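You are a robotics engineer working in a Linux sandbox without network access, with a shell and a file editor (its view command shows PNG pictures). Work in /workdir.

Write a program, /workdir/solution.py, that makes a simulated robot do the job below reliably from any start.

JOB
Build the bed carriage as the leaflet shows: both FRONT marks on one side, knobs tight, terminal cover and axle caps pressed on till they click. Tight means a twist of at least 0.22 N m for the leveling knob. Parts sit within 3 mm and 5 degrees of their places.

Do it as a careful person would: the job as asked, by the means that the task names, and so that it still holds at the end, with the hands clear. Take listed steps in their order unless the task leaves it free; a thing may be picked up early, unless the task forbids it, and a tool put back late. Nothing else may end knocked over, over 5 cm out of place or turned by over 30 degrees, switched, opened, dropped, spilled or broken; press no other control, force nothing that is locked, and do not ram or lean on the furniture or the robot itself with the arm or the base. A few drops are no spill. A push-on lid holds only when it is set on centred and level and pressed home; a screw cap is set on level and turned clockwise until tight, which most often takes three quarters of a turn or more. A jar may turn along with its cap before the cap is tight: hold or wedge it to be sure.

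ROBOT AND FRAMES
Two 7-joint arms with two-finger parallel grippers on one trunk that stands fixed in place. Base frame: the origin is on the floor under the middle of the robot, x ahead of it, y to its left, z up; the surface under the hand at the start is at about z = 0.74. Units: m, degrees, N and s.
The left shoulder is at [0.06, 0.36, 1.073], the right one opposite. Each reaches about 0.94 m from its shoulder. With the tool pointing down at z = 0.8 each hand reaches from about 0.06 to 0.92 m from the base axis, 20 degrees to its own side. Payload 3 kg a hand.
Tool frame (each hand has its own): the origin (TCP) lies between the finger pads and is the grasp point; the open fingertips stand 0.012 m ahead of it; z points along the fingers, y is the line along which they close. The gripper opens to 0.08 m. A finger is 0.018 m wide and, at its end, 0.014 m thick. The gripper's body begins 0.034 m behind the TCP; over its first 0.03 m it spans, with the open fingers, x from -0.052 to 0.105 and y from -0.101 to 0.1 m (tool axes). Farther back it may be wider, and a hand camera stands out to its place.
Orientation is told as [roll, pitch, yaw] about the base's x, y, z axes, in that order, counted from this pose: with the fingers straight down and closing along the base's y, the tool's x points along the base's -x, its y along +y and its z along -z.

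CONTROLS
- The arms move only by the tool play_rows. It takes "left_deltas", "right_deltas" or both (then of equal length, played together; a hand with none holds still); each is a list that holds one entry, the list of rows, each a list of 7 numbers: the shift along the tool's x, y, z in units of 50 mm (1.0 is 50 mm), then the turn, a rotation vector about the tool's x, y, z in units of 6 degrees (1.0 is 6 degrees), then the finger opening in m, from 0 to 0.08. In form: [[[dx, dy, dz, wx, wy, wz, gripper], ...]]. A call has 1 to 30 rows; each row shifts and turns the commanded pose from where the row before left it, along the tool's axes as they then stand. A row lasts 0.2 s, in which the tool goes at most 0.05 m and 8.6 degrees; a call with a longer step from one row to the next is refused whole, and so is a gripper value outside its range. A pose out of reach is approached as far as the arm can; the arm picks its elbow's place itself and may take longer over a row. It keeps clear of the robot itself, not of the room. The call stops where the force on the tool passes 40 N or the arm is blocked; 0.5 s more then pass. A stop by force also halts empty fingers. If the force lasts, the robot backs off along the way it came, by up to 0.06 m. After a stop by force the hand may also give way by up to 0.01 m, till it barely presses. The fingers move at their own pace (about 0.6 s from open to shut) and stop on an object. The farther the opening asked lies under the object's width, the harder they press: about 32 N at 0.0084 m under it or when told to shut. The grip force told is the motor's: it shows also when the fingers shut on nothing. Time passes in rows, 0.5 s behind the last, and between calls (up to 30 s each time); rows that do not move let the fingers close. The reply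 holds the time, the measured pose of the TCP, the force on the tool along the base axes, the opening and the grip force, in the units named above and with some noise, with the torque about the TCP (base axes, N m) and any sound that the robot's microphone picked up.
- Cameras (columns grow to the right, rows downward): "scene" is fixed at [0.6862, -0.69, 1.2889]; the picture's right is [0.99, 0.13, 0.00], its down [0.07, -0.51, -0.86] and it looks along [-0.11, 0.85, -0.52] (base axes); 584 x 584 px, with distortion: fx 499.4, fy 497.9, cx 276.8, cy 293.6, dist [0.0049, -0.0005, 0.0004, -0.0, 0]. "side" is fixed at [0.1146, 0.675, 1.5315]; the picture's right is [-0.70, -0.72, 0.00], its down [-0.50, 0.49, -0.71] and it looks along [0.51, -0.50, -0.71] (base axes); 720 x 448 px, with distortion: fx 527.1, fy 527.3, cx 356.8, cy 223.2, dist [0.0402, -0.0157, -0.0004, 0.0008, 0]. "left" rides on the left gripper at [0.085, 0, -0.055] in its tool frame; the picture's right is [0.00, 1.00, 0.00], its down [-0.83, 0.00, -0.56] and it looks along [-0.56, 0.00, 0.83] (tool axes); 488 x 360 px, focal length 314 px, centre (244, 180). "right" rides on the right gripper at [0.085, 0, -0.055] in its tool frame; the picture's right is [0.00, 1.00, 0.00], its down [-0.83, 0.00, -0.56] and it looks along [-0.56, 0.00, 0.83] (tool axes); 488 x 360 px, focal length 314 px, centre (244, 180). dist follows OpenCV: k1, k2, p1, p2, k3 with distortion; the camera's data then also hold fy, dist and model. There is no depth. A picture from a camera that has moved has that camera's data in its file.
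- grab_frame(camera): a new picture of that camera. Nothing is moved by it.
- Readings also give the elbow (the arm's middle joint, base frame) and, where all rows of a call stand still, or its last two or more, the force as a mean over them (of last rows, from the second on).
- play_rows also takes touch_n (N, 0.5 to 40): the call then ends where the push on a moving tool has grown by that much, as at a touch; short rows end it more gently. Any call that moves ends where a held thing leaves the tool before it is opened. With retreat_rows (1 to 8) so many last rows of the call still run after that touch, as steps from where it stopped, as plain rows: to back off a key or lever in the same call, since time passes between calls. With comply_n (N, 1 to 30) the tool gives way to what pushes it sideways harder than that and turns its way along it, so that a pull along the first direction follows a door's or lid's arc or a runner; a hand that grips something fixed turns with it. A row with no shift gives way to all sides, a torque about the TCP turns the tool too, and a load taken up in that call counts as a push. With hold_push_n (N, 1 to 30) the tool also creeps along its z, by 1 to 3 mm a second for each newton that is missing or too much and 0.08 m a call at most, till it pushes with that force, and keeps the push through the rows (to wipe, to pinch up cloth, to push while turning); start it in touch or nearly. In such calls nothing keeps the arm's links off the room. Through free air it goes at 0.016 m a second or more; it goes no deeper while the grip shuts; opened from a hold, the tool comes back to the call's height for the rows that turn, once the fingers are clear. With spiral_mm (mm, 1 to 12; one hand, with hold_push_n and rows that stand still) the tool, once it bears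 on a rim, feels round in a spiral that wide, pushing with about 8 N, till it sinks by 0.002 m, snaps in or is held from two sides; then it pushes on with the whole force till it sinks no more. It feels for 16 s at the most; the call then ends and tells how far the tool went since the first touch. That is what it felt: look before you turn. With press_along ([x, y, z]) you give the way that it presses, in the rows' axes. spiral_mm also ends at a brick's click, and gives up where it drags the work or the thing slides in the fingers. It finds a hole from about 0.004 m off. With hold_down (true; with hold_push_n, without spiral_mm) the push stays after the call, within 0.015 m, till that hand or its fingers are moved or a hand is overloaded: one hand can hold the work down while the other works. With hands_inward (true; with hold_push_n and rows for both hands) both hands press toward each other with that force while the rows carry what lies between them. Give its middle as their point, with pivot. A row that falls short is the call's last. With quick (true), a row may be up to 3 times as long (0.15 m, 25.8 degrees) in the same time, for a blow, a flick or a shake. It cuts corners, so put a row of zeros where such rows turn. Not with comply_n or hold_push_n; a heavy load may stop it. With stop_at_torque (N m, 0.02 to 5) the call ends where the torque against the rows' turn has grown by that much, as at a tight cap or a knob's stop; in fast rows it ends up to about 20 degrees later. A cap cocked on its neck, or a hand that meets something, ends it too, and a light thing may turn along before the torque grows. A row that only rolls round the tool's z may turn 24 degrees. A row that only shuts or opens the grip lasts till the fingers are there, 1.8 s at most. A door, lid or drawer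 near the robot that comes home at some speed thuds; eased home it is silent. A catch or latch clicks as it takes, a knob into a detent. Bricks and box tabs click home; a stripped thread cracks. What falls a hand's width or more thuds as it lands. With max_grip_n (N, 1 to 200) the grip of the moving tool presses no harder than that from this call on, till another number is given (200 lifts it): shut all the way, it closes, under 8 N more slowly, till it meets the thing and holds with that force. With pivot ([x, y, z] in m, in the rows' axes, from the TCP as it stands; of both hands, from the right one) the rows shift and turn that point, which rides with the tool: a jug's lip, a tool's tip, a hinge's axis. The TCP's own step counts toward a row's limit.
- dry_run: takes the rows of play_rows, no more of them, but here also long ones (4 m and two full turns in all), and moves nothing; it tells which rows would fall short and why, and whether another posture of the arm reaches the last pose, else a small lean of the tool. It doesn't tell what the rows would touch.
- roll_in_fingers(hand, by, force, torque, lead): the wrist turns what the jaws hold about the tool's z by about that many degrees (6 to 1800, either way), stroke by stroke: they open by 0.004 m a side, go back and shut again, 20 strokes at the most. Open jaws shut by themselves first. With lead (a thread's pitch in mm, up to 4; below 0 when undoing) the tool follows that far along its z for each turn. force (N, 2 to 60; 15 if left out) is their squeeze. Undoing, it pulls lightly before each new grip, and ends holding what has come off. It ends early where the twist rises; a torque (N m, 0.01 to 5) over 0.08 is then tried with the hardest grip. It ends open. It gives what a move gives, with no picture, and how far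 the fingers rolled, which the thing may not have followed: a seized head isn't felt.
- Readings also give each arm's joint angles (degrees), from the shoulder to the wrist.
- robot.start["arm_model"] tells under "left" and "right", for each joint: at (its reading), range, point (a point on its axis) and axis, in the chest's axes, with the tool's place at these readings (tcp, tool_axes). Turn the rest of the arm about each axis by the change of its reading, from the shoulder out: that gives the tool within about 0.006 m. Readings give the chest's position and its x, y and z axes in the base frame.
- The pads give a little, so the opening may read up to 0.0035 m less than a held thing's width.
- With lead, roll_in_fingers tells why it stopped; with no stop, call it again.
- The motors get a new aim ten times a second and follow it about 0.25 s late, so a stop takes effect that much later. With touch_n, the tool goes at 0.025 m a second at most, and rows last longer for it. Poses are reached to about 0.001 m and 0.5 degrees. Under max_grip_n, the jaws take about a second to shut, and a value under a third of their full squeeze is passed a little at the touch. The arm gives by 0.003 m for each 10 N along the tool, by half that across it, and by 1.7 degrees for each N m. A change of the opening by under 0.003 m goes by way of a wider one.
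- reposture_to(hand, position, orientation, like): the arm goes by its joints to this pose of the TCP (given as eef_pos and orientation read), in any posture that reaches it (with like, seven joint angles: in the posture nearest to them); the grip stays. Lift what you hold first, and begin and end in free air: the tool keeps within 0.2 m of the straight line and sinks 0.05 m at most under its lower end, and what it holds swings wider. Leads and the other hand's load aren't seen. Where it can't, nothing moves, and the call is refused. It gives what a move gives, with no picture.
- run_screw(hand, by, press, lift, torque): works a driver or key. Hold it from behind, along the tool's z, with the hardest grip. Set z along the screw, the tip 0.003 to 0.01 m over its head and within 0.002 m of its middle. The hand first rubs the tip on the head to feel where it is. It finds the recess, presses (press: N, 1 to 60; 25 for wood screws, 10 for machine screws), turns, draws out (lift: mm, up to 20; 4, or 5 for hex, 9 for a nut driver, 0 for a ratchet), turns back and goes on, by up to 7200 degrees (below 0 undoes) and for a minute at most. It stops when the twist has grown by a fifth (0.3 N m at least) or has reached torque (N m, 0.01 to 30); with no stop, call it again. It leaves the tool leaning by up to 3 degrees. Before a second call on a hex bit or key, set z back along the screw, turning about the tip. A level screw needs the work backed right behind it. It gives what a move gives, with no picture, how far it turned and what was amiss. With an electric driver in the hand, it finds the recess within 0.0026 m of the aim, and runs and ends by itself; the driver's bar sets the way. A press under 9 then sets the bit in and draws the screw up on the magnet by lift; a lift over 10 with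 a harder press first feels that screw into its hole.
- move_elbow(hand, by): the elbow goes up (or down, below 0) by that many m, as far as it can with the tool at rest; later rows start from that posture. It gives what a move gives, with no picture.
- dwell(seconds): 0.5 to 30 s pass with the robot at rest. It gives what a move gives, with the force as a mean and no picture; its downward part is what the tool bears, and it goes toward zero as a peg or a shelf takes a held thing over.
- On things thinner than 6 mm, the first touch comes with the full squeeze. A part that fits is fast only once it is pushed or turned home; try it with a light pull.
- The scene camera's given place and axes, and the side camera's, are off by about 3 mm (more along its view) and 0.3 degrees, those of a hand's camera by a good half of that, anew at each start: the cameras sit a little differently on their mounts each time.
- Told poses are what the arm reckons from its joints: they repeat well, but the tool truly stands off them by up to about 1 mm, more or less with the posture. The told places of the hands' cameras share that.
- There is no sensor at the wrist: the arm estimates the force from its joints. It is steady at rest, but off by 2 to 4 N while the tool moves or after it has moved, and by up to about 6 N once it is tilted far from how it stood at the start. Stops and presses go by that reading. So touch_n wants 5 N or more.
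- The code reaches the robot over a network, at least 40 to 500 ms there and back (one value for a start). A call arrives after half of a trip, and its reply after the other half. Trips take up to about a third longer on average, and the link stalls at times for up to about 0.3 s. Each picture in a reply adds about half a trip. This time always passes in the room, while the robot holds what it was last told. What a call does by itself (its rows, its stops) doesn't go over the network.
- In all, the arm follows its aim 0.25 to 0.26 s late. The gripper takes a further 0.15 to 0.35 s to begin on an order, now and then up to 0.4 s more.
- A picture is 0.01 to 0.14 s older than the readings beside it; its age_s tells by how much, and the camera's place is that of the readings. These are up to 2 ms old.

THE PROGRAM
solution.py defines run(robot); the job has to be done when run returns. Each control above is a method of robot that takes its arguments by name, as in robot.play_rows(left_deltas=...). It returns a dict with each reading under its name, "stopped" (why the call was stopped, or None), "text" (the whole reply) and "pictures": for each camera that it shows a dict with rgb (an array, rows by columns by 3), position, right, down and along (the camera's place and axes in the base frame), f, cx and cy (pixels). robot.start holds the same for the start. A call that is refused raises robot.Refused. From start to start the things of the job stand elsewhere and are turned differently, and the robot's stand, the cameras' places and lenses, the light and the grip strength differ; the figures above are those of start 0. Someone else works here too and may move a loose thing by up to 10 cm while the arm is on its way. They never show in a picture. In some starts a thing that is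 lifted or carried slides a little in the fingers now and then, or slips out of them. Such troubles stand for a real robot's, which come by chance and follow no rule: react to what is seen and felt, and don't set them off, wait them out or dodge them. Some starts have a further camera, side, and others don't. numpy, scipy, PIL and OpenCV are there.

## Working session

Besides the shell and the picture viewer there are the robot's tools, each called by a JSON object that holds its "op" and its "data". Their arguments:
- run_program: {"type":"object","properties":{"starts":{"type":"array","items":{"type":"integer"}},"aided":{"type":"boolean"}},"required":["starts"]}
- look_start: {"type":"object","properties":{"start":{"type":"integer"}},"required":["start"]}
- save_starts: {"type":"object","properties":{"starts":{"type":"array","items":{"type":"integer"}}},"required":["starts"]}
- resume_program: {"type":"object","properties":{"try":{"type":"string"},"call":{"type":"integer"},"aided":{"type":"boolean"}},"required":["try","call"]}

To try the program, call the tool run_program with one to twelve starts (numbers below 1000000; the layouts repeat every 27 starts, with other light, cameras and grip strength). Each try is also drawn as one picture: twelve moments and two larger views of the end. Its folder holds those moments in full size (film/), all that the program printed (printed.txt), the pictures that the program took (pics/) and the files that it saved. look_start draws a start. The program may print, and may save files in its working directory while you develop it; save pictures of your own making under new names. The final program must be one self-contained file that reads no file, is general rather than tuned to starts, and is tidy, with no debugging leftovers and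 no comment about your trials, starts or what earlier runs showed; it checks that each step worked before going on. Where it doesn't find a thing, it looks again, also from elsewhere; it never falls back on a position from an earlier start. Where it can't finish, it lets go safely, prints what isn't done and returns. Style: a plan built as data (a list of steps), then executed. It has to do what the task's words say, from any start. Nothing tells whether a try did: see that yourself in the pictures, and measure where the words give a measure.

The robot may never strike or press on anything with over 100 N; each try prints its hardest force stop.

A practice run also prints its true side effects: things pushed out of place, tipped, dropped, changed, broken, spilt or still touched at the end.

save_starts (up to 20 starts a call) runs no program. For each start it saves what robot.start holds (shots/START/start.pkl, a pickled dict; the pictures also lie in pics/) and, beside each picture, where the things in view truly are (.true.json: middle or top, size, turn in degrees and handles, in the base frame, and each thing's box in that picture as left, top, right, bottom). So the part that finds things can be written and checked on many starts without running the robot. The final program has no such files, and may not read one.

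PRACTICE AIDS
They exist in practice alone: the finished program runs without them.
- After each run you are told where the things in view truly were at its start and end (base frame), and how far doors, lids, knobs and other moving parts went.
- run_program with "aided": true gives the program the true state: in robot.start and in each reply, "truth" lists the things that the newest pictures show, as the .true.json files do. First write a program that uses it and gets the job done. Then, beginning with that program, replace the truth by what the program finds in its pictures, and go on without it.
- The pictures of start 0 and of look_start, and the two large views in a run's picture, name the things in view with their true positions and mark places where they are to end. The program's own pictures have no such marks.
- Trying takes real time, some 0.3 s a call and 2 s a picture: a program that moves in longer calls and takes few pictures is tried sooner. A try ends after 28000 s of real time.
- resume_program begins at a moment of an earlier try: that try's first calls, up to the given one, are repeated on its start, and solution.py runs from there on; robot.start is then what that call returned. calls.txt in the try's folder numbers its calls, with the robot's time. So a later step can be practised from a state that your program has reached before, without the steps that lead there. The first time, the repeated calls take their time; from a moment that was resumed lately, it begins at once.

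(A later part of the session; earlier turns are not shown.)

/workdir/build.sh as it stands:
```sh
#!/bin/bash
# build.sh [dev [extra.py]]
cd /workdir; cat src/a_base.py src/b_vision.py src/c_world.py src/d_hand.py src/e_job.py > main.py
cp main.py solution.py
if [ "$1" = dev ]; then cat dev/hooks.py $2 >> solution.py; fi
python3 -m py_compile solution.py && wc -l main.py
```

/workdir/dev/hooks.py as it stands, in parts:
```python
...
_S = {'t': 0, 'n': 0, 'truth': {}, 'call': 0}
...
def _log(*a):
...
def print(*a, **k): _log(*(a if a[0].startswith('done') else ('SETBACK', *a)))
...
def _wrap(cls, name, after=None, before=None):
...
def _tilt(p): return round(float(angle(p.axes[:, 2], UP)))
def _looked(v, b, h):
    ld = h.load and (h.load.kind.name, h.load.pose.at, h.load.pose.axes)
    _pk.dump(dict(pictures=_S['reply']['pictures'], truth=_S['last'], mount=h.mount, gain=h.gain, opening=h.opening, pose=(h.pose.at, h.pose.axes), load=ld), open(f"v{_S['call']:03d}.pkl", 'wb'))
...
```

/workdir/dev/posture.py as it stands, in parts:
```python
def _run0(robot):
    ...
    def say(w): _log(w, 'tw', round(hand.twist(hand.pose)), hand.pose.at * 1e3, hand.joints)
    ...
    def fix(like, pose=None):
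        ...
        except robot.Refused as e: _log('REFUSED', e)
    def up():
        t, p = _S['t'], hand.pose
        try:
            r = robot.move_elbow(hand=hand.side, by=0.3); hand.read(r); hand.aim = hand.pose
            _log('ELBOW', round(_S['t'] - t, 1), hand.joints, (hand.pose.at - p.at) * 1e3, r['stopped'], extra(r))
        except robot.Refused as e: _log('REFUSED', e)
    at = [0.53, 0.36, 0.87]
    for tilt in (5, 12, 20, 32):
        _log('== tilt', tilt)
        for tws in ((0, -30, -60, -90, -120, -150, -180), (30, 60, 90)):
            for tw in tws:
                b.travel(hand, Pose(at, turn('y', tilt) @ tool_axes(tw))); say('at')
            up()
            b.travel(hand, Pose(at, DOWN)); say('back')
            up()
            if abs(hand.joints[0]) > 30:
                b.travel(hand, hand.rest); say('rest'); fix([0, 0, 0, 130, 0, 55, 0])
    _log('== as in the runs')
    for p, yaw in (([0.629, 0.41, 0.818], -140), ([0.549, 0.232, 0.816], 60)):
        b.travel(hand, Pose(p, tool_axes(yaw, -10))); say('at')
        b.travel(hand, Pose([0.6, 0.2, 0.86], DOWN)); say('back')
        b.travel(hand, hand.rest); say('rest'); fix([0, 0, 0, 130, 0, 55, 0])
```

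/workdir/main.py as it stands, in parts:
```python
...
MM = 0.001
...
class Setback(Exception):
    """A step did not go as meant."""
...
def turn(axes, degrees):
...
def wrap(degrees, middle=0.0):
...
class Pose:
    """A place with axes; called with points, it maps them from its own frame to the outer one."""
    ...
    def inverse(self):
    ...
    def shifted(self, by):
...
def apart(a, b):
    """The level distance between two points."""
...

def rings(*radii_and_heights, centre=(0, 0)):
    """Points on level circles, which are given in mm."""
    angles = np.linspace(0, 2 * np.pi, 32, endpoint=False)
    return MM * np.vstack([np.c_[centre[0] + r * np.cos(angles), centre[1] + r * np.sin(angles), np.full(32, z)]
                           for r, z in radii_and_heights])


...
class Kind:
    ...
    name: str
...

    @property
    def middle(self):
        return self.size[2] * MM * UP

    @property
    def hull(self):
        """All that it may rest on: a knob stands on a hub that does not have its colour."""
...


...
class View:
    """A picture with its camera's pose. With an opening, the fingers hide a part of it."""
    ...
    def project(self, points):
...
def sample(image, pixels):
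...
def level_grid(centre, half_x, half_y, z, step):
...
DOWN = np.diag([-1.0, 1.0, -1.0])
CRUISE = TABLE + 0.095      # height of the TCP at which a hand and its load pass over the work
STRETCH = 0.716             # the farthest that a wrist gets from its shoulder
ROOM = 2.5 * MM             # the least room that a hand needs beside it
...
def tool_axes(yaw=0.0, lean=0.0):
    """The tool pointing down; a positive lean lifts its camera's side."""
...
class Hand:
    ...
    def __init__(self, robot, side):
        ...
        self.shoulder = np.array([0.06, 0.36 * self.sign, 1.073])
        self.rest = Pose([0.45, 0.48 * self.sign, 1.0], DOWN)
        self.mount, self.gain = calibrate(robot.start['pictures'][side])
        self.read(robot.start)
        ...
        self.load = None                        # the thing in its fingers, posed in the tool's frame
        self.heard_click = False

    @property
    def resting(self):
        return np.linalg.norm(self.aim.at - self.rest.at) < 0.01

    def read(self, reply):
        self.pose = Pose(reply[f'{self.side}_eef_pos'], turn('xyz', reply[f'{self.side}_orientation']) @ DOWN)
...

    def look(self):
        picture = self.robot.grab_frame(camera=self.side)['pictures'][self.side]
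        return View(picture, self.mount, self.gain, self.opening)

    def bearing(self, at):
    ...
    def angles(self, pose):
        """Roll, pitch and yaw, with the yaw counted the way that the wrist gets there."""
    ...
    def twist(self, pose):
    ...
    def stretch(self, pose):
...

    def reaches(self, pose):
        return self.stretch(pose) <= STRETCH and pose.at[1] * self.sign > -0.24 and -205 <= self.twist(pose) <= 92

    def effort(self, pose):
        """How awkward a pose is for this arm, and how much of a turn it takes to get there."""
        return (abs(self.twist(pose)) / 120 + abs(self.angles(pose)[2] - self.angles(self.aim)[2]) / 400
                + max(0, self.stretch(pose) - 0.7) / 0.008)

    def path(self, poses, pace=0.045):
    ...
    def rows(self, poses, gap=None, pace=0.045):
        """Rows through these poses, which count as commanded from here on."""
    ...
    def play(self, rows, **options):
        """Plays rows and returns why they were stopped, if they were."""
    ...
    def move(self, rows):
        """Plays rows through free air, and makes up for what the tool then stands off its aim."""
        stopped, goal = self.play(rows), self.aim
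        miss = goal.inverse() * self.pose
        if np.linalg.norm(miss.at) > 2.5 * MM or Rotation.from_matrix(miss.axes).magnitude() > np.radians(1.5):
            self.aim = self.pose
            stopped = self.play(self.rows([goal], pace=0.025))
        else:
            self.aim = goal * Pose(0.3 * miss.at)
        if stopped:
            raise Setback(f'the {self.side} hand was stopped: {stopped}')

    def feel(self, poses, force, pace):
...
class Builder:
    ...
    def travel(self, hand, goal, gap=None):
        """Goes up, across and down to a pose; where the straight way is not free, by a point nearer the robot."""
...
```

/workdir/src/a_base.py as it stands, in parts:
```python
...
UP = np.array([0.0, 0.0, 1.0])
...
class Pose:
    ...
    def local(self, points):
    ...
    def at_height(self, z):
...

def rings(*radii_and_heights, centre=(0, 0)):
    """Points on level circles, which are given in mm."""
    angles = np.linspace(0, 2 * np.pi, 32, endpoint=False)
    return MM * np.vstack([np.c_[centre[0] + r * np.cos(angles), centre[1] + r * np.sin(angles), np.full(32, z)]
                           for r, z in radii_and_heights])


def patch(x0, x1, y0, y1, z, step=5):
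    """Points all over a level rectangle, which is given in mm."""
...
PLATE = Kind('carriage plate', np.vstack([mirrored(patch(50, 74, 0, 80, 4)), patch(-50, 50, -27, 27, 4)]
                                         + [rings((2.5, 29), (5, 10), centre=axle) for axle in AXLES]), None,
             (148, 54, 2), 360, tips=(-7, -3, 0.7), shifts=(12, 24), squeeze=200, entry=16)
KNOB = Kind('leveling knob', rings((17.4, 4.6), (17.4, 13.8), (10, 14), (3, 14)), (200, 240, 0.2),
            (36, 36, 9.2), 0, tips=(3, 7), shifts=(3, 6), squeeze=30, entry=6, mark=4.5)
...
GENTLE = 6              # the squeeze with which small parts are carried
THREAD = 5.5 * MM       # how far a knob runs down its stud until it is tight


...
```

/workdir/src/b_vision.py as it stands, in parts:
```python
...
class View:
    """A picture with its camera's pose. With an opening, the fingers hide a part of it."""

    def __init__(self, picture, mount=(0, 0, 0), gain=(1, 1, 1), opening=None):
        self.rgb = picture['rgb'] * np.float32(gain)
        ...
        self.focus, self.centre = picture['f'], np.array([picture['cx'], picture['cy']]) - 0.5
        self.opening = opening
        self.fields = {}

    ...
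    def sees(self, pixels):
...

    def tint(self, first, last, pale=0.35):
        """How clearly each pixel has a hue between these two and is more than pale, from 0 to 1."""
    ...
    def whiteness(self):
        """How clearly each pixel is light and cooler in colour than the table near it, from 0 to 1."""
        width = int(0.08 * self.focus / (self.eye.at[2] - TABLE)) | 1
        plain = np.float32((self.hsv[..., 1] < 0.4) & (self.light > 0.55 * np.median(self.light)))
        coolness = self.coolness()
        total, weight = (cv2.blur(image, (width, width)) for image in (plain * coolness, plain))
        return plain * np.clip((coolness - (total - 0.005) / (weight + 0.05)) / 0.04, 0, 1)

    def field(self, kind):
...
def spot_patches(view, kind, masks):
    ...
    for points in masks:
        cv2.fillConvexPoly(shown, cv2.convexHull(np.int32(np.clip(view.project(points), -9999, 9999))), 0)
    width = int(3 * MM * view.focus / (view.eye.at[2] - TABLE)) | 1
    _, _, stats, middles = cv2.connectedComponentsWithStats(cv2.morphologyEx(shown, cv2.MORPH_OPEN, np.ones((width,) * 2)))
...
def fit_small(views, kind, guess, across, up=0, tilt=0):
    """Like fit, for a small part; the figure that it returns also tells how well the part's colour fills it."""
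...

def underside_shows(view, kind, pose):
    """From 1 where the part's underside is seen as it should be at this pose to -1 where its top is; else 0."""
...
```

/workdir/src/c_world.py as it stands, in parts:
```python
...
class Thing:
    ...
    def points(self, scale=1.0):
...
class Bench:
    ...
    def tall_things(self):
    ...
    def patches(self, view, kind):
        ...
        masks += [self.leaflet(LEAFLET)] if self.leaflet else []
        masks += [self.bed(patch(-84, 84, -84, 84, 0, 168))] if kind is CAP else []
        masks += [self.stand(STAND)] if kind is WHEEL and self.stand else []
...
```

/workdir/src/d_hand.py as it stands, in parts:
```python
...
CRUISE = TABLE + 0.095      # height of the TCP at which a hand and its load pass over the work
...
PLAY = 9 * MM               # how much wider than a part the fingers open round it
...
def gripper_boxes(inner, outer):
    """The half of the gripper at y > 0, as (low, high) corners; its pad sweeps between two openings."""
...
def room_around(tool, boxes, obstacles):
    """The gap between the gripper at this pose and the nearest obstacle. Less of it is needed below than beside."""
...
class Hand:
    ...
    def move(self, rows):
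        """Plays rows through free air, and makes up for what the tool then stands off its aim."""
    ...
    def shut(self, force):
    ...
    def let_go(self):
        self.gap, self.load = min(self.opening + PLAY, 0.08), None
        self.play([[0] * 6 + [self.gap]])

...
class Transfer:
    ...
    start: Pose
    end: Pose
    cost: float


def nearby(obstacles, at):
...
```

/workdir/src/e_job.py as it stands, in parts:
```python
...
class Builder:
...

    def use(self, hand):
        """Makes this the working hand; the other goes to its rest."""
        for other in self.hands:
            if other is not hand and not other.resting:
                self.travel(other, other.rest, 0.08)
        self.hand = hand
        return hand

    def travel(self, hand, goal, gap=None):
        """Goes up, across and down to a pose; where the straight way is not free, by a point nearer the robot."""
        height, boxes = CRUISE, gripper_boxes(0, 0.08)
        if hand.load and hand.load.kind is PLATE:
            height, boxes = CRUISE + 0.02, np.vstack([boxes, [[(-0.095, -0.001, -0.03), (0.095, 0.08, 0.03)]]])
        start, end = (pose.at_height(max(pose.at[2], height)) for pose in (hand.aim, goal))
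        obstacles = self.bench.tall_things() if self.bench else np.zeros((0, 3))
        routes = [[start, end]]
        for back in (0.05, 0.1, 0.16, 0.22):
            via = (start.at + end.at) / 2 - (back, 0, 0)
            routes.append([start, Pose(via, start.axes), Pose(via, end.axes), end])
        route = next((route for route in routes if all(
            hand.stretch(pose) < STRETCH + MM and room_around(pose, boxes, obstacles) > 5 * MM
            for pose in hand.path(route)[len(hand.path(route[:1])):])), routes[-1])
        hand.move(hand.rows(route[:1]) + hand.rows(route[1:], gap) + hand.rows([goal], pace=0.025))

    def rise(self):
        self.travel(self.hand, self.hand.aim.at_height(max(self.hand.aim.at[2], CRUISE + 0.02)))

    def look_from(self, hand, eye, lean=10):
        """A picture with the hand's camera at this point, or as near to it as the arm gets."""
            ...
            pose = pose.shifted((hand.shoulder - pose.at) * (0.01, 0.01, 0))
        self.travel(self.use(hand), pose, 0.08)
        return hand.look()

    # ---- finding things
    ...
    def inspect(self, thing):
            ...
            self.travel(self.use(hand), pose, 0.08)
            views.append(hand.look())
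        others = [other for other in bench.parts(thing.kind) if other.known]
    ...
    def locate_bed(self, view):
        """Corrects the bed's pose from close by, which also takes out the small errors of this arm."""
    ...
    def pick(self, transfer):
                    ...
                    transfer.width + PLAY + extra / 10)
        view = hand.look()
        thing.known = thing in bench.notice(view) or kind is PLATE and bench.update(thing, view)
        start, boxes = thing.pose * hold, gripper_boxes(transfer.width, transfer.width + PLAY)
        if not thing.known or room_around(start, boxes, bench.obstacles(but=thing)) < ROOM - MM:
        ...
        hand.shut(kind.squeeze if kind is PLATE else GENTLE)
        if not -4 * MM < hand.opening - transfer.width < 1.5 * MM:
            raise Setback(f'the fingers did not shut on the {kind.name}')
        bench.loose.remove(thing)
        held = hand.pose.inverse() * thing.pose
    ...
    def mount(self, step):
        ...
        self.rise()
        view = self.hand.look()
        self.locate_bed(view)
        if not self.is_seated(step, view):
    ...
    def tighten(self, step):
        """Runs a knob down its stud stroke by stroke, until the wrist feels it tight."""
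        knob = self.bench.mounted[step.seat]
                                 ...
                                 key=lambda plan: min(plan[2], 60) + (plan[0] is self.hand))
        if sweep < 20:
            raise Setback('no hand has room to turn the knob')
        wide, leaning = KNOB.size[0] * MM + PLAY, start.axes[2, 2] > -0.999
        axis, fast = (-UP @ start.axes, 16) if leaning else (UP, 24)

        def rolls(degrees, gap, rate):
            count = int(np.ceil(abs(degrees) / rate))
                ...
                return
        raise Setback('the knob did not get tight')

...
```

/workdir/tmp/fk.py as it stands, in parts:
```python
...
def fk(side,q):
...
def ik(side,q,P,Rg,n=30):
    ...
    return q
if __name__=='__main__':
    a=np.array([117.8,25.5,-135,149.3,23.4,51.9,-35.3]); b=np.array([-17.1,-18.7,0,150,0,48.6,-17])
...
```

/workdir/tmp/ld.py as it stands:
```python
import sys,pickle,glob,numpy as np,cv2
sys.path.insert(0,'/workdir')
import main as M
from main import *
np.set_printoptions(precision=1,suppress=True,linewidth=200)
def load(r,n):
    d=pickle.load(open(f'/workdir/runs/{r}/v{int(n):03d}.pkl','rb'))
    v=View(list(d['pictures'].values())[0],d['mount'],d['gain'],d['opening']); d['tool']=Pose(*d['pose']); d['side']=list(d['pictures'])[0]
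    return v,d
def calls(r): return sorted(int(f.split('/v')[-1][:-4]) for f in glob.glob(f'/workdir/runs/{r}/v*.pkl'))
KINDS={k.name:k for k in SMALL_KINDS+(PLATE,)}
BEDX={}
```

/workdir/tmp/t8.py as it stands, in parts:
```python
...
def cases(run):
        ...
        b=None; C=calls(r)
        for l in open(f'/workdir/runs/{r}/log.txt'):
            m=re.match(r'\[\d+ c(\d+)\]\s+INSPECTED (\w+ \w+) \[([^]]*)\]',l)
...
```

View /workdir/tmp/o.png

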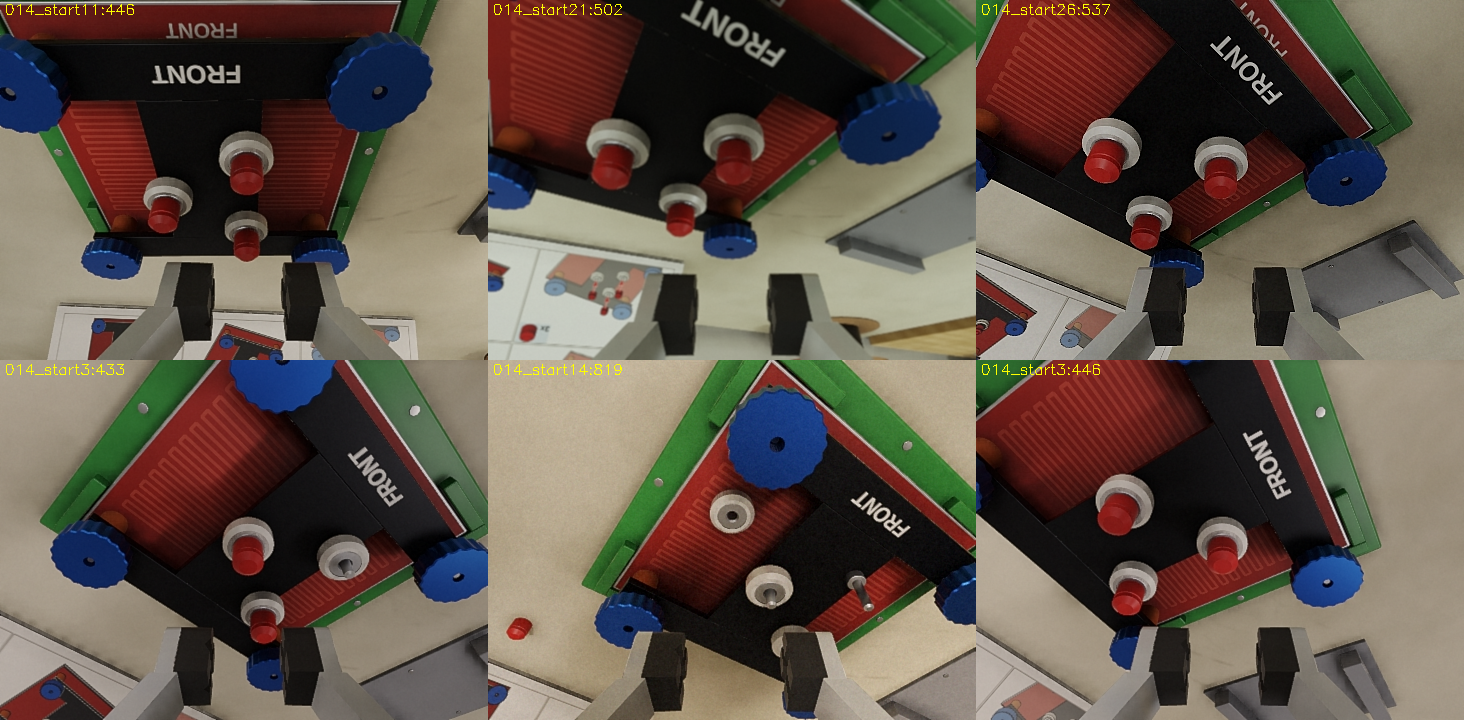

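```bash
cd /workdir
python3 - <<'E'
import re
s=open('/workdir/dev/posture.py').read()
s=s.replace("for tilt in (5, 12, 20, 32):","hand.rest = Pose([0.544, 0.536, 1.0], DOWN)\n    for tilt in (-5, -10, -16, -28):")
s=s.replace("""            up()
            b.travel(hand, Pose(at, DOWN)); say('back')
            up()
            if abs(hand.joints[0]) > 30:
                b.travel(hand, hand.rest); say('rest'); fix([0, 0, 0, 130, 0, 55, 0])
""","""            b.travel(hand, Pose(at, DOWN)); say('back')
            if abs(hand.joints[2]) > 20:
                b.travel(hand, hand.rest); say('rest'); up(); fix([-20, 0, 0, 130, 0, 50, -20])
""")
s=s[:s.index("    _log('== as in")]+"""    _log('== as in the runs')
    for ps in ((([0.549, 0.232, 0.816], 60, -10), ([0.549, 0.232, 0.816], 76, -15)), (([0.6, 0.28, 0.82], -184, 50), ([0.54, 0.28, 0.82], 0, -30))):
        for p, yaw, lean in ps: b.travel(hand, Pose(p, tool_axes(yaw, lean))); say('at')
        b.travel(hand, Pose([0.6, 0.2, 0.86], DOWN)); say('back')
        b.travel(hand, hand.rest); say('rest'); up(); fix([-20, 0, 0, 130, 0, 50, -20])
"""
s=s.replace("(0, -30, -60, -90, -120, -150, -180), (30, 60, 90)","(0, -45, -90, -135, -180), (45, 90)")
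open('/workdir/dev/posture.py','w').write(s)
E
./build.sh dev dev/posture.py
```

```text
1363 main.py
```

{"op": "run_program", "data": {"starts": [12], "aided": true}}

```text
start 12: the program ran to its end; ended at 149 s after 52 calls; force stops 0; side effects: none; picture: runs/017_start12/film.png
truly, at the start (base frame, m): silicone spacer middle [0.662, 0.165, 0.749], turned 142.0 degrees; silicone spacer middle [0.664, 0.236, 0.749], turned 118.0 degrees; silicone spacer middle [0.79, 0.378, 0.749], turned -138.0 degrees; silicone spacer middle [0.673, 0.309, 0.749], turned 119.0 degrees; carriage plate middle [0.808, 0.242, 0.772], turned 110.0 degrees; guide wheel middle [0.648, -0.033, 0.745], turned -124.0 degrees; guide wheel middle [0.626, -0.126, 0.745], turned -176.0 degrees; guide wheel middle [0.754, -0.178, 0.745], turned 37.0 degrees; terminal cover middle [0.673, 0.055, 0.747], turned -151.0 degrees; leveling knob middle [0.701, -0.128, 0.747], turned -95.0 degrees; leveling knob middle [0.785, -0.311, 0.747], turned -27.0 degrees; leveling knob middle [0.695, -0.202, 0.747], turned -70.0 degrees; leveling knob middle [0.762, -0.233, 0.747], turned -96.0 degrees; axle cap middle [0.862, -0.155, 0.747], turned -65.0 degrees; axle cap middle [0.872, -0.194, 0.747], turned -81.0 degrees; axle cap middle [0.811, -0.192, 0.747], turned 141.0 degrees
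truly, at the end (base frame, m): silicone spacer middle [0.662, 0.165, 0.749], turned 142.0 degrees; silicone spacer middle [0.664, 0.236, 0.749], turned 118.0 degrees; silicone spacer middle [0.79, 0.378, 0.749], turned -138.0 degrees; silicone spacer middle [0.673, 0.309, 0.749], turned 119.0 degrees; carriage plate middle [0.808, 0.242, 0.772], turned 110.0 degrees; guide wheel middle [0.648, -0.033, 0.745], turned -124.0 degrees; guide wheel middle [0.626, -0.126, 0.745], turned -176.0 degrees; guide wheel middle [0.754, -0.178, 0.745], turned 37.0 degrees; terminal cover middle [0.673, 0.055, 0.747], turned -151.0 degrees; leveling knob middle [0.701, -0.128, 0.747], turned -95.0 degrees; leveling knob middle [0.785, -0.311, 0.747], turned -27.0 degrees; leveling knob middle [0.695, -0.202, 0.747], turned -70.0 degrees; leveling knob middle [0.762, -0.233, 0.747], turned -96.0 degrees; axle cap middle [0.862, -0.155, 0.747], turned -65.0 degrees; axle cap middle [0.872, -0.194, 0.747], turned -81.0 degrees; axle cap middle [0.811, -0.192, 0.747], turned 141.0 degrees
```

```bash
cd /workdir && grep -vE "JOINTS|OFF AIM" runs/017_start12/log.txt | sed -E 's/ +/ /g; s/ \[ ?5[23][0-9.]+ 3[56][0-9.]+ 8[67][0-9.]+ ?\]//; s/left hand out of reach, approached as far as the arm can/OOR/' | cut -c1-200
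```

```text
[2 c1] == tilt -5
[4 c2] at tw 0 [-0.1, 7.0, 0.1, 146.8, 0.0, 21.1, 0.0]
[6 c3] at tw -45 [-5.0, 7.0, 4.8, 146.7, -1.2, 21.3, -44.3]
[9 c4] at tw -90 [-9.9, 7.2, 9.4, 146.6, -2.9, 21.4, -88.1]
[11 c5] at tw -135 [-14.7, 7.2, 14.0, 146.9, -5.3, 21.1, -131.1]
[13 c6] at tw -180 [-20.1, 7.5, 19.1, 146.7, -6.5, 21.3, -175.6]
[19 c7] back tw 0 [-1.4, 7.9, 1.3, 143.5, 0.0, 28.4, 0.0]
[21 c8] at tw 45 [3.5, 7.0, -3.3, 146.8, 0.6, 21.0, 44.8]
[24 c9] at tw 90 [8.2, 7.1, -7.9, 146.8, 2.5, 21.2, 88.3]
[27 c10] back tw 0 [-1.0, 8.0, 0.9, 143.4, -0.1, 28.6, -0.2]
[27 c10] == tilt -10
[28 c11] at tw 0 [-0.8, 6.5, 0.8, 149.9, -0.5, 13.5, 0.5]
[31 c12] at tw -45 [-7.0, 6.6, 6.5, 149.8, -2.1, 13.6, -43.5]
[33 c13] at tw -90 [-12.7, 6.7, 11.7, 149.9, -5.7, 13.5, -85.9]
[35 c14] at tw -135 [-19.0, 7.0, 17.7, 149.6, -8.0, 14.0, -129.1]
[38 c15] at tw -180 [-25.7, 7.3, 23.7, 149.8, -11.0, 13.5, -172.0]
[43 c16] back tw 0 [-4.6, 7.9, 4.5, 143.6, -1.6, 28.3, 1.5]
[46 c17] at tw 46 [0.5, 6.6, -0.4, 149.7, 1.0, 13.9, 44.3]
[48 c18] at tw 90 [6.8, 6.6, -6.4, 149.9, 2.5, 13.6, 88.2]
[52 c19] back tw 0 [-3.3, 7.9, 3.3, 143.5, -0.8, 28.4, 0.8]
[52 c19] == tilt -16
[53 c20] at tw 0 [-3.3, 6.7, 3.0, 153.1, -1.5, 4.2, 1.3]
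[56 c21] at tw -46 [-12.6, 6.9, 11.0, 153.0, -7.5, 4.3, -39.8]
[58 c22] at tw -90 [-20.8, 7.2, 17.6, 152.8, -15.7, 4.6, -78.3]
[60 c23] at tw -134 [-29.5, 7.9, 24.8, 152.3, -23.8, 4.9, -117.0]
[62 c24] at tw -180 [-39.8, 8.9, 33.8, 151.7, -30.7, 5.8, -157.1]
[68 c25] back tw 0 [-14.6, 8.2, 14.1, 143.4, -4.3, 28.7, 3.5]
[71 c26] at tw 46 [-5.6, 6.7, 5.0, 153.2, -2.8, 4.3, 47.3]
[73 c27] at tw 90 [4.2, 6.7, -3.4, 153.2, 3.9, 4.0, 87.1]
[77 c28] back tw 0 [-15.7, 8.3, 15.1, 143.4, -4.7, 28.6, 3.4]
[77 c28] == tilt -28
[78 c29] at tw 0 [14.3, 10.5, -18.8, 157.5, -19.2, -16.3, 16.3]
[81 c30] at tw -49 [26.0, 11.9, -33.1, 156.5, -31.3, -17.1, -17.4]
[84 c31] at tw -90 [34.9, 14.4, -45.0, 153.9, -47.2, -18.2, -47.8]
[86 c32] at tw -131 [43.2, 18.5, -55.5, 150.8, -61.6, -21.3, -77.4]
[88 c33] at tw -180 [48.9, 22.7, -61.9, 149.2, -66.7, -24.8, -115.3]
[94 c34] back tw 0 [47.4, 11.6, -45.4, 143.0, 17.0, 29.9, -12.1]
[97 c35] rest tw -20 [543.5 535.3 999.2] [37.3, -1.0, -57.2, 130.5, -0.9, 50.2, -19.3]
[98 c36] ELBOW 1.1 [37.3, -1.0, -57.2, 130.5, -0.9, 50.2, -19.3] [0.1 0. 0.1] None ['OOR: row 1']
[102 c37] REPOSTURE 3.5 [9.0, -0.5, -29.0, 130.4, -0.2, 50.2, -19.9] [ 0.4 -0.1 0. ] None []
[105 c38] at tw 49 [24.7, 13.2, -13.6, 137.8, 124.2, -3.4, -67.7]
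[107 c39] at tw 90 [16.3, 13.2, -6.1, 135.8, 132.0, -5.0, -32.1]
[111 c40] back tw 0 [-2.9, 7.9, 2.8, 143.6, -0.8, 28.3, 0.5]
[111 c40] == as in the runs
[113 c41] at tw 75 [549. 231.9 815.8] [22.6, 20.3, -7.2, 136.7, -19.6, 21.9, 94.0]
[115 c42] at tw 91 [548.9 231.9 816.2] [29.2, 21.3, -12.2, 134.2, -22.6, 27.9, 114.2]
[119 c43] back tw 16 [599.8 200.2 860.3] [3.9, 21.6, 12.3, 124.5, -8.3, 34.7, 22.1]
[122 c44] rest tw -20 [544.5 535. 999.3] [-18.7, -0.5, -1.2, 130.5, -0.2, 49.9, -19.6]
[124 c45] ELBOW 1.3 [-18.7, -0.6, -1.1, 130.5, -0.1, 49.9, -19.6] [ 0. -0.4 0.2] None ['OOR: row 1']
[125 c46] REPOSTURE 1.9 [-18.7, -0.6, -1.2, 130.5, -0.1, 49.9, -19.7] [0. 0.1 0.1] None []
[132 c47] at tw -176 [600.6 280.1 820.2] [-23.9, 27.1, 29.5, 131.6, -163.7, 27.0, -25.3]
[138 c48] at tw 9 [540.2 279.9 820.8] [17.7, 22.9, -2.8, 152.7, 15.0, -25.4, 0.1]
[140 c49] back tw 17 [600. 199.7 860.1] [45.7, 24.3, -28.8, 123.8, 19.2, 36.4, 3.7]
[144 c50] rest tw -20 [544.5 534.5 999.5] [26.7, -0.9, -46.5, 130.6, -0.8, 49.9, -19.2]
[145 c51] ELBOW 1.3 [26.7, -0.9, -46.5, 130.6, -0.8, 49.9, -19.2] [0. 0. 0.1] None ['OOR: row 1']
[148 c52] REPOSTURE 3.3 [26.7, -0.9, -46.4, 130.5, -0.8, 50.0, -19.2] [0.1 0.1 0.2] None []
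[148 c52] wall 88
```

```bash
cd /workdir && cp -r src src_v2 && python3 - <<'E'
def sub(path, *pairs):
    s = open(path).read()
    for a, b in pairs:
        assert s.count(a) == 1, (path, s.count(a), a)
        s = s.replace(a, b)
    open(path, 'w').write(s)

sub('src/d_hand.py',
("""        self.rest = Pose([0.45, 0.48 * self.sign, 1.0], DOWN)
""", """        self.rest = Pose([0.645, 0.5 * self.sign, 1.0], DOWN)
"""),
("""        self.heard_click = False

    @property
    def resting""", """        self.heard_click = False
        self.mishaps = []                       # poses at which something went wrong

    @property
    def resting"""),
("""    def read(self, reply):""", '''    @property
    def wound(self):
        """How far the upper arm has rolled from its place with the elbow on top."""
        return abs(self.joints[2])

    def read(self, reply):'''),
("""    def look(self):
        picture = self.robot.grab_frame(camera=self.side)['pictures'][self.side]
        return View(picture, self.mount, self.gain, self.opening)
""", """    def look(self, bed=None):
        picture = self.robot.grab_frame(camera=self.side)['pictures'][self.side]
        return View(picture, self.mount, self.gain, self.opening, bed)
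"""),
("""    def reaches(self, pose):
        return self.stretch(pose) <= STRETCH and pose.at[1] * self.sign > -0.24 and -205 <= self.twist(pose) <= 92

    def effort(self, pose):
        \"\"\"How awkward a pose is for this arm, and how much of a turn it takes to get there.\"\"\"
        return (abs(self.twist(pose)) / 120 + abs(self.angles(pose)[2] - self.angles(self.aim)[2]) / 400
                + max(0, self.stretch(pose) - 0.7) / 0.008)
""", '''    def wrist(self, pose):
        """The angles of the last two joints at this pose, with the elbow on top."""
        along = pose.axes[:, 2]
        forearm = flange = pose.at - 0.207 * along - self.shoulder
        for _ in range(3):
            outward = forearm - forearm @ along * along
            outward *= np.sign(outward[:2] @ flange[:2] + 1e-9) / (np.linalg.norm(outward) + 1e-9)
            centre = flange - 0.088 * outward
            span, level = np.linalg.norm(centre), np.hypot(*centre[:2])
            bent = np.arccos(min((span ** 2 + FOREARM ** 2 - UPPER_ARM ** 2) / (2 * span * FOREARM), 1))
            slope = np.arctan2(centre[2], level) - bent - np.radians(12)
            forearm = np.append(centre[:2] / level * np.cos(slope), np.sin(slope))
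        x, y, _ = outward @ pose.axes
        return (np.degrees(np.arctan2(forearm @ outward, forearm @ along)),
                wrap(np.degrees(np.arctan2(-y, -x)) * self.sign, self.twist(pose)))

    def reaches(self, pose):
        if self.stretch(pose) > STRETCH or pose.at[1] * self.sign < -0.24 or not -205 <= self.twist(pose) <= 92:
            return False
        bend, roll = self.wrist(pose)
        return bend > -20 and -205 <= roll <= 100

    def effort(self, pose):
        """How awkward a pose is for this arm, how much of a turn it takes to get there, and how it did there."""
        mishaps = sum(apart(pose.at, other.at) < 0.02 and angle_between(pose, other) < 20 for other in self.mishaps)
        return (abs(self.twist(pose)) / 120 + abs(self.angles(pose)[2] - self.angles(self.aim)[2]) / 400
                + max(0, self.stretch(pose) - 0.7) / 0.008 + max(0, 15 - self.wrist(pose)[0]) / 8 + 2 * mishaps)
'''),
("""        stopped, goal = self.play(rows), self.aim
        miss = goal.inverse() * self.pose
        if np.linalg.norm(miss.at) > 2.5 * MM or Rotation.from_matrix(miss.axes).magnitude() > np.radians(1.5):
            self.aim = self.pose
            stopped = self.play(self.rows([goal], pace=0.025))
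        else:
            self.aim = goal * Pose(0.3 * miss.at)
        if stopped:
            raise Setback(f'the {self.side} hand was stopped: {stopped}')
""", '''        goal = self.aim
        stopped = self.play(rows)
        if not stopped and self.is_off(goal, 1):
            self.aim = self.pose
            stopped = self.play(self.rows([goal], pace=0.025))
        if stopped or self.is_off(goal, 2):
            self.mishaps.append(goal)
            raise Setback(f"the {self.side} hand did not get to its place: {stopped or 'out of reach'}")
        self.aim = goal.shifted(0.3 * (self.pose.at - goal.at))

    def is_off(self, pose, slack):
        return np.linalg.norm(pose.at - self.pose.at) > slack * 2.5 * MM or angle_between(pose, self.pose) > slack * 1.5

    def unwind(self):
        """At rest, gets the arm back into its plain posture."""
        self.robot.move_elbow(hand=self.side, by=0.3)
        self.read(self.robot.reposture_to(hand=self.side, position=self.rest.at.tolist(), orientation=[0, 0, 0],
                                          like=[-13, 13, 0, 114, 0, 53, -13]))
        self.aim = self.rest
'''),
("""STRETCH = 0.716 """, """UPPER_ARM, FOREARM = 0.327, 0.393
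STRETCH = 0.716 """),
)
sub('src/a_base.py',
("""def rings(""", '''def angle_between(a, b):
    """The turn from one pose to another."""
    return np.degrees(np.arccos(np.clip((np.sum(a.axes * b.axes) - 1) / 2, -1, 1)))


def rings('''))
E
sed -i 's/^def _looked(v, b, h):/def _looked(v, b, h, *a):/' dev/hooks.py
cat >> dev/hooks.py <<'E'
_wrap(Hand, 'unwind', lambda r, b, h: _log('  UNWOUND', h.side, b[0], '->', h.joints, round(_S['t'] - b[1], 1)), lambda h: (h.joints, _S['t']))
E
./build.sh; cat > tmp/fk3.py <<'E'
from fk import *
import main as M2, time
from main import Pose,tool_axes,DOWN
class H(M2.Hand):
    def __init__(s): s.sign=1; s.shoulder=np.array([.06,.36,1.073]); s.mishaps=[]; s.aim=Pose([.5,.3,1],DOWN)
h=H()
print(ik('left',[-13,13,0,114,0,53,-13],np.array([.645,.5,1.]),DOWN))
rng=np.random.default_rng(0)
for k in range(14):
    q=np.array([rng.uniform(-10,40),rng.uniform(15,55),0,rng.uniform(60,145),rng.uniform(-70,70),rng.uniform(5,70),rng.uniform(-190,100)])
    p,R,_,_=fk('left',q)
    if R[2,2]>-.55: continue
    t=time.time(); w=h.wrist(Pose(p,R)); print(q[4:],np.array(w),round(h.twist(Pose(p,R))),p*1e3, round((time.time()-t)*1e6))
E
cd tmp; python3 fk3.py
```

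```text
1405 main.py
[-13.3  13.2  -0.2 112.1   0.1  54.7 -13.5]
[  60.9   58.  -189.2] [  58.  -187.6] -142 [562.3  53.7 757.8] 213
[-45.4  61.1 -33. ] [ 61.1 -34.1] -69 [558.5 155.5 923.8] 126
[67.3 49.6 -1.4] [49.4  0.9] 76 [330.3 158.3 724.7] 110
[  31.    39.1 -100. ] [ 39.1 -99. ] -89 [ 797.6  -10.2 1206.3] 122
[-19.9  42.1 -96.7] [ 42.2 -96.7] -121 [266.  333.5 620.1] 105
[54.6 19.8 -9.3] [18.9  0.5] 45 [ 805.2  104.  1066.9] 106
[  41.5   20.  -174.9] [  19.6 -168.4] -132 [ 821.5  277.1 1120.4] 106
[-55.2  45.9  78.9] [45.8 77.1] 23 [737.5 432.  741.5] 109
[-10.5  45.3  98.6] [45.4 98.5] 87 [596.3 261.6 656.1] 110
[-0.4 39.4 37.9] [39.5 37.9] 39 [446.8  64.2 743.2] 106
```

```bash
cd /workdir && cat > tmp/c1.py <<'E'
from ld import *
import re
def bed_at(r,n):
    b=None
    for l in open(f'/workdir/runs/{r}/log.txt'):
        m=re.match(r'\[\d+ c(\d+)\] +bed(?: local)? \[([^\]]*)\] (\S+)',l)
        if m and (b is None or int(m.group(1))<=n): b=Pose(np.array(m.group(2).split(),float)*MM,turn('z',float(m.group(3))))
    return b
if __name__=='__main__':
    ims=[]
    for a in sys.argv[1:]:
        r,n=a.split(':'); n=min(calls(r),key=lambda c:abs(c-int(n))); v,d=load(r,n); bed=bed_at(r,n)
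        g=level_grid((0,0),.09,.09,0,.0004)
        im=sample(v.rgb,v.project(bed(g)))[::-1,::-1,::-1].copy(); cv2.putText(im,f'{r}:{n}',(4,14),0,.5,(0,255,255)); ims.append(im)
    cv2.imwrite('/workdir/tmp/o.png',np.hstack(ims))
E
cd tmp; python3 c1.py 014_start11:24 014_start21:502 014_start14:819 014_start14:800
```

```text
[ WARN:0@0.446] global loadsave.cpp:1063 imwrite_ Unsupported depth image for selected encoder is fallbacked to CV_8U.
```

View /workdir/tmp/o.png

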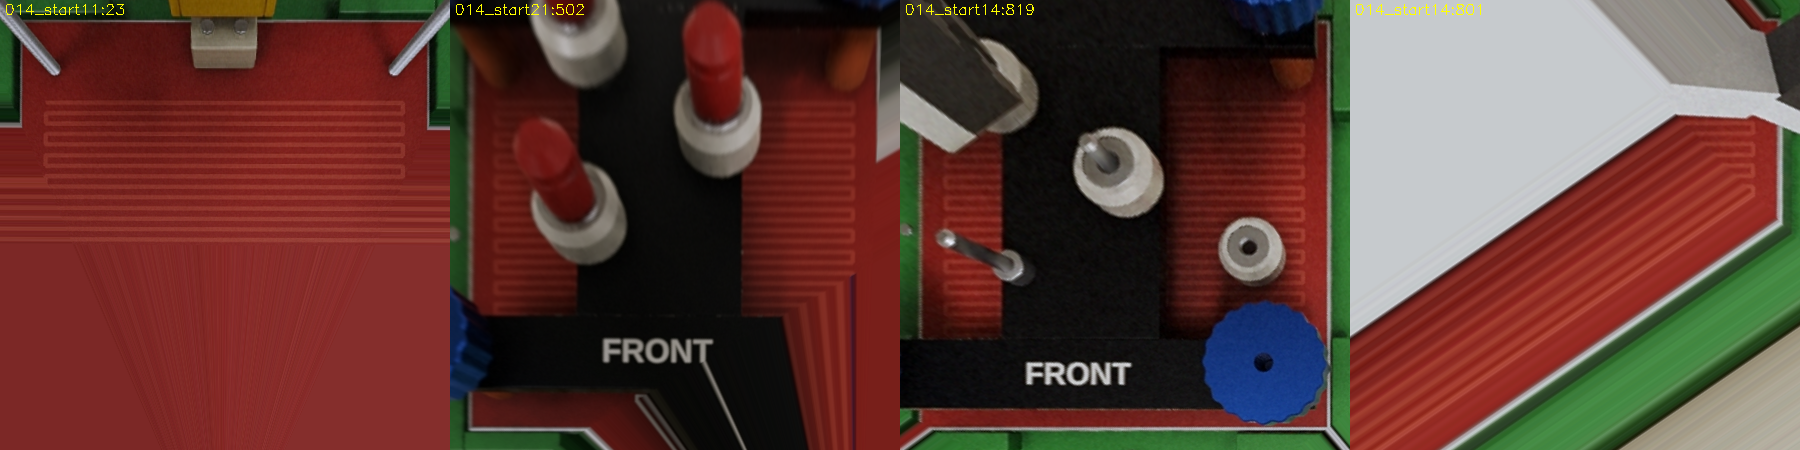

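```bash
cd /workdir && cat > tmp/ed.py <<'E'
def sub(path, *pairs):
    path = '/workdir/' + path
    s = open(path).read()
    for a, b in pairs:
        assert s.count(a) == 1, (path, s.count(a), a)
        s = s.replace(a, b)
    open(path, 'w').write(s)
def between(path, first, last, new):
    """replace from `first` up to (not including) `last`"""
    path = '/workdir/' + path
    s = open(path).read()
    assert s.count(first) == 1, (s.count(first), first)
    i = s.index(first); j = s.index(last, i + 1) if last else len(s)
    open(path, 'w').write(s[:i] + new + s[j:])
E
cd tmp && python3 - <<'E'
from ed import *
sub('src/b_vision.py',
('''    """A picture with its camera's pose. With an opening, the fingers hide a part of it."""

    def __init__(self, picture, mount=(0, 0, 0), gain=(1, 1, 1), opening=None):''',
'''    """A picture with its camera's pose, and where known with the opening of the fingers and the pose of the bed."""

    def __init__(self, picture, mount=(0, 0, 0), gain=(1, 1, 1), opening=None, bed=None):'''),
("        self.opening = opening\n", "        self.opening, self.bed = opening, bed\n"),
('''    def tint(self, first''', '''    def within(self, points):
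        """Which pixels lie within the outline of these points."""
        inside = np.zeros(self.light.shape, np.uint8)
        pixels = self.project(points[self.eye.local(points)[:, 2] > 0.02])
        return cv2.fillConvexPoly(inside, cv2.convexHull(np.int32(pixels)), 1) if len(pixels) else inside

    def tint(self, first'''),
('''        """How clearly each pixel is light and cooler in colour than the table near it, from 0 to 1."""''',
 '''        """How clearly each pixel is light, and either over the bed or cooler in colour than the table near it."""'''),
("(self.light > 0.55 * np.median(self.light)))", "(self.light > 0.48 * np.percentile(self.light, 85)))"),
("""        return plain * np.clip((coolness - (total - 0.005) / (weight + 0.05)) / 0.04, 0, 1)
""", """        over_bed = self.within(self.bed(patch(-95, 95, -95, 95, -3, 10))) if self.bed else 0
        return plain * np.clip((coolness - (total - 0.005) / (weight + 0.05)) / 0.04, over_bed, 1)
"""),
("""        cv2.fillConvexPoly(shown, cv2.convexHull(np.int32(np.clip(view.project(points), -9999, 9999))), 0)
""", """        shown &= 1 - view.within(points)
"""),
('''def underside_shows(''', '''def flutes(view, knob):
    """How the 20 flutes round a knob's top stand, as a complex number that turns once for each flute."""
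    knob, _ = fit_small([view], KNOB, knob, 1.5, 3)
    pixels = np.array([view.project(knob(rings((radius, 13.6), count=240))) for radius in np.arange(15.5, 19.6, 0.25)])
    blue = sample(view.rgb[..., 2] - view.rgb[..., 0], pixels)
    rim = blue.mean(axis=0) / max(np.median(blue[0]), 1)
    ripple = (rim - np.mean([np.roll(rim, k) for k in range(-6, 6)], axis=0)) * view.sees(pixels[-1])
    return np.fft.fft(ripple)[20] / len(ripple)


def underside_shows('''))
sub('src/a_base.py',
("def rings(*radii_and_heights, centre=(0, 0)):", "def rings(*radii_and_heights, centre=(0, 0), count=32):"),
("np.linspace(0, 2 * np.pi, 32, endpoint=False)", "np.linspace(0, 2 * np.pi, count, endpoint=False)"),
("np.full(32, z)]", "np.full(count, z)]"),
("""THREAD = 5.5 * MM       # how far a knob runs down its stud until it is tight
""", """THREAD = 5.5 * MM       # how far a knob runs down its stud until it is tight,
RUN_DOWN = 2200         # and about how far it turns for that
"""))
sub('src/c_world.py', ("masks += [self.bed(patch(-84, 84, -84, 84, 0, 168))]", "masks += [self.bed(patch(-84, 84, -84, 84, 0, 12))]"))
between('src/e_job.py', "    def use(self, hand):", "    def rise(self):", '''    def use(self, hand):
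        """Makes this the working hand, in a posture that it can work from; the other goes to its rest."""
        for other in sorted(self.hands, key=lambda other: other is hand):
            if other.wound > 50 if other is hand else not other.resting:
                self.travel(other, other.rest, 0.08)
                if other.wound > 15:
                    other.unwind()
        self.hand = hand
        return hand

    def travel(self, hand, goal, gap=None):
        """Goes up, across and down to a pose; where the straight way is not free, by a point nearer the robot."""
        height, boxes = CRUISE, gripper_boxes(0, 0.08)
        if hand.load and hand.load.kind is PLATE:
            height, boxes = CRUISE + 0.02, np.vstack([boxes, [[(-0.095, -0.001, -0.03), (0.095, 0.08, 0.03)]]])
        start, end = (pose.at_height(max(pose.at[2], height)) for pose in (hand.aim, goal))
        obstacles = self.bench.tall_things() if self.bench else np.zeros((0, 3))
        routes = [[start, end]]
        for back in (0.05, 0.1, 0.16, 0.22):
            via = (start.at + end.at) / 2 - (back, 0, 0)
            routes.append([start, Pose(via, start.axes), Pose(via, end.axes), end])
        route = next((route for route in routes if all(
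            hand.stretch(pose) < STRETCH + MM and room_around(pose, boxes, obstacles) > 5 * MM
            for pose in hand.path(route)[len(hand.path(route[:1])):])), routes[-1])
        pace = 0.03 if hand.load else 0.045
        hand.move(hand.rows(route[:1]) + hand.rows(route[1:], gap, pace) + hand.rows([goal], pace=0.025))

''')
sub('src/e_job.py',
('''    def look_from(self, hand, eye, lean=10):''', '''    def look(self):
        return self.hand.look(self.bench and self.bench.bed)

    def look_from(self, hand, eye, lean=10):'''),
("""        self.travel(self.use(hand), pose, 0.08)
        return hand.look()
""", """        self.travel(self.use(hand), pose, 0.08)
        return self.look()
"""),
("views.append(hand.look())", "views.append(self.look())"),
("""        view = hand.look()
        thing.known = thing in""", """        view = self.look()
        hand.mishaps.append(transfer.start)
        thing.known = thing in"""),
("""        if not -4 * MM < hand.opening - transfer.width < 1.5 * MM:
            raise Setback(f'the fingers did not shut on the {kind.name}')
""", """        if not -transfer.slack < hand.opening - transfer.width < 1.5 * MM:
            raise Setback(f'the fingers did not shut on the {kind.name}')
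        hand.mishaps.pop()
"""),
("""            view = hand.look()
            self.locate_bed(view)
            if kind""", """            view = self.look()
            self.locate_bed(view)
            if kind"""),
("view = self.hand.look()\n", "view = self.look()\n"),
("        if sweep < 20:", "        if sweep < 30:"),
('''"""Runs a knob down its stud stroke by stroke, until the wrist feels it tight."""''', '''"""Runs a knob down its stud stroke by stroke, until it is so tight that the pads slip on it."""'''))
between('src/e_job.py', "        def rolls(degrees, gap, rate):", "        raise Setback('the knob did not get tight')", '''        def rolls(degrees, gap):
            count = int(np.ceil(abs(degrees) / rate))
            return [[0, 0, 0, *axis * degrees / count / 6, gap]] * count

        def grip():
            hand.move(hand.rows([start], wide))
            hand.shut(KNOB.squeeze)
            if abs(hand.opening - KNOB.size[0] * MM) > 4 * MM:
                raise Setback('the fingers did not shut on the knob')

        def stroke():
            """Grips, turns, opens and turns back; returns whether the turn met a torque."""
            grip()
            stopped = hand.play(rolls(sweep, 0) + [[0] * 6 + [wide]] + rolls(-sweep, wide),
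                                stop_at_torque=0.3, quick=bool(leaning))
            if stopped:
                hand.let_go()
            return stopped

        def holds_fast():
            """Whether the knob is seen to stand still while the fingers turn by one and a half flutes."""
            grip()
            before = flutes(self.look(), home)
            hand.play(hand.rows([Pose(start.at, turn('z', -27) @ start.axes)]))
            change = flutes(self.look(), home) * np.conj(before)
            hand.let_go()
            return change.real > max(0.5 * abs(change), 3e-5)

        self.travel(self.use(hand), start, wide)
        for turned in range(sweep, 2 * RUN_DOWN, sweep):
            if (stroke() or turned > RUN_DOWN) and holds_fast():
                knob.pose = home
                self.rise()
                return
''')
sub('src/e_job.py', ("axis, fast = (-UP", "axis, rate = (-UP"))
sub('src/d_hand.py',
("""    end: Pose
    cost: float
""", """    end: Pose
    cost: float
    slack: float = 4 * MM   # how much further the fingers may close
"""),
("""        self.gap, self.load = min(self.opening + PLAY, 0.08), None
""", """        self.gap, self.load = min(self.opening + PLAY if self.gap == 0 else self.gap, 0.08), None
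"""))
E
grep -n "let_go\|hand.gap\|self.gap" /workdir/src/*.py
```

```text
/workdir/src/d_hand.py:49:        self.aim, self.gap = self.pose, 0.08    # the commanded pose and opening
/workdir/src/d_hand.py:128:        self.gap = self.gap if gap is None else gap
/workdir/src/d_hand.py:132:            rows.append([*step.at / 0.05, *Rotation.from_matrix(step.axes).as_rotvec(degrees=True) / 6, self.gap])
/workdir/src/d_hand.py:180:        self.play([[0] * 6 + [self.gap]] * 3, hold_push_n=force, spiral_mm=spiral,
/workdir/src/d_hand.py:185:        self.gap = 0
/workdir/src/d_hand.py:188:    def let_go(self):
/workdir/src/d_hand.py:189:        self.gap, self.load = min(self.opening + PLAY if self.gap == 0 else self.gap, 0.08), None
/workdir/src/d_hand.py:190:        self.play([[0] * 6 + [self.gap]])
/workdir/src/e_job.py:158:        hand.let_go()
/workdir/src/e_job.py:243:        self.hand.let_go()
/workdir/src/e_job.py:278:                hand.let_go()
/workdir/src/e_job.py:287:            hand.let_go()
/workdir/src/e_job.py:311:            hand.let_go()
/workdir/src/e_job.py:329:                if hand.gap == 0:
```

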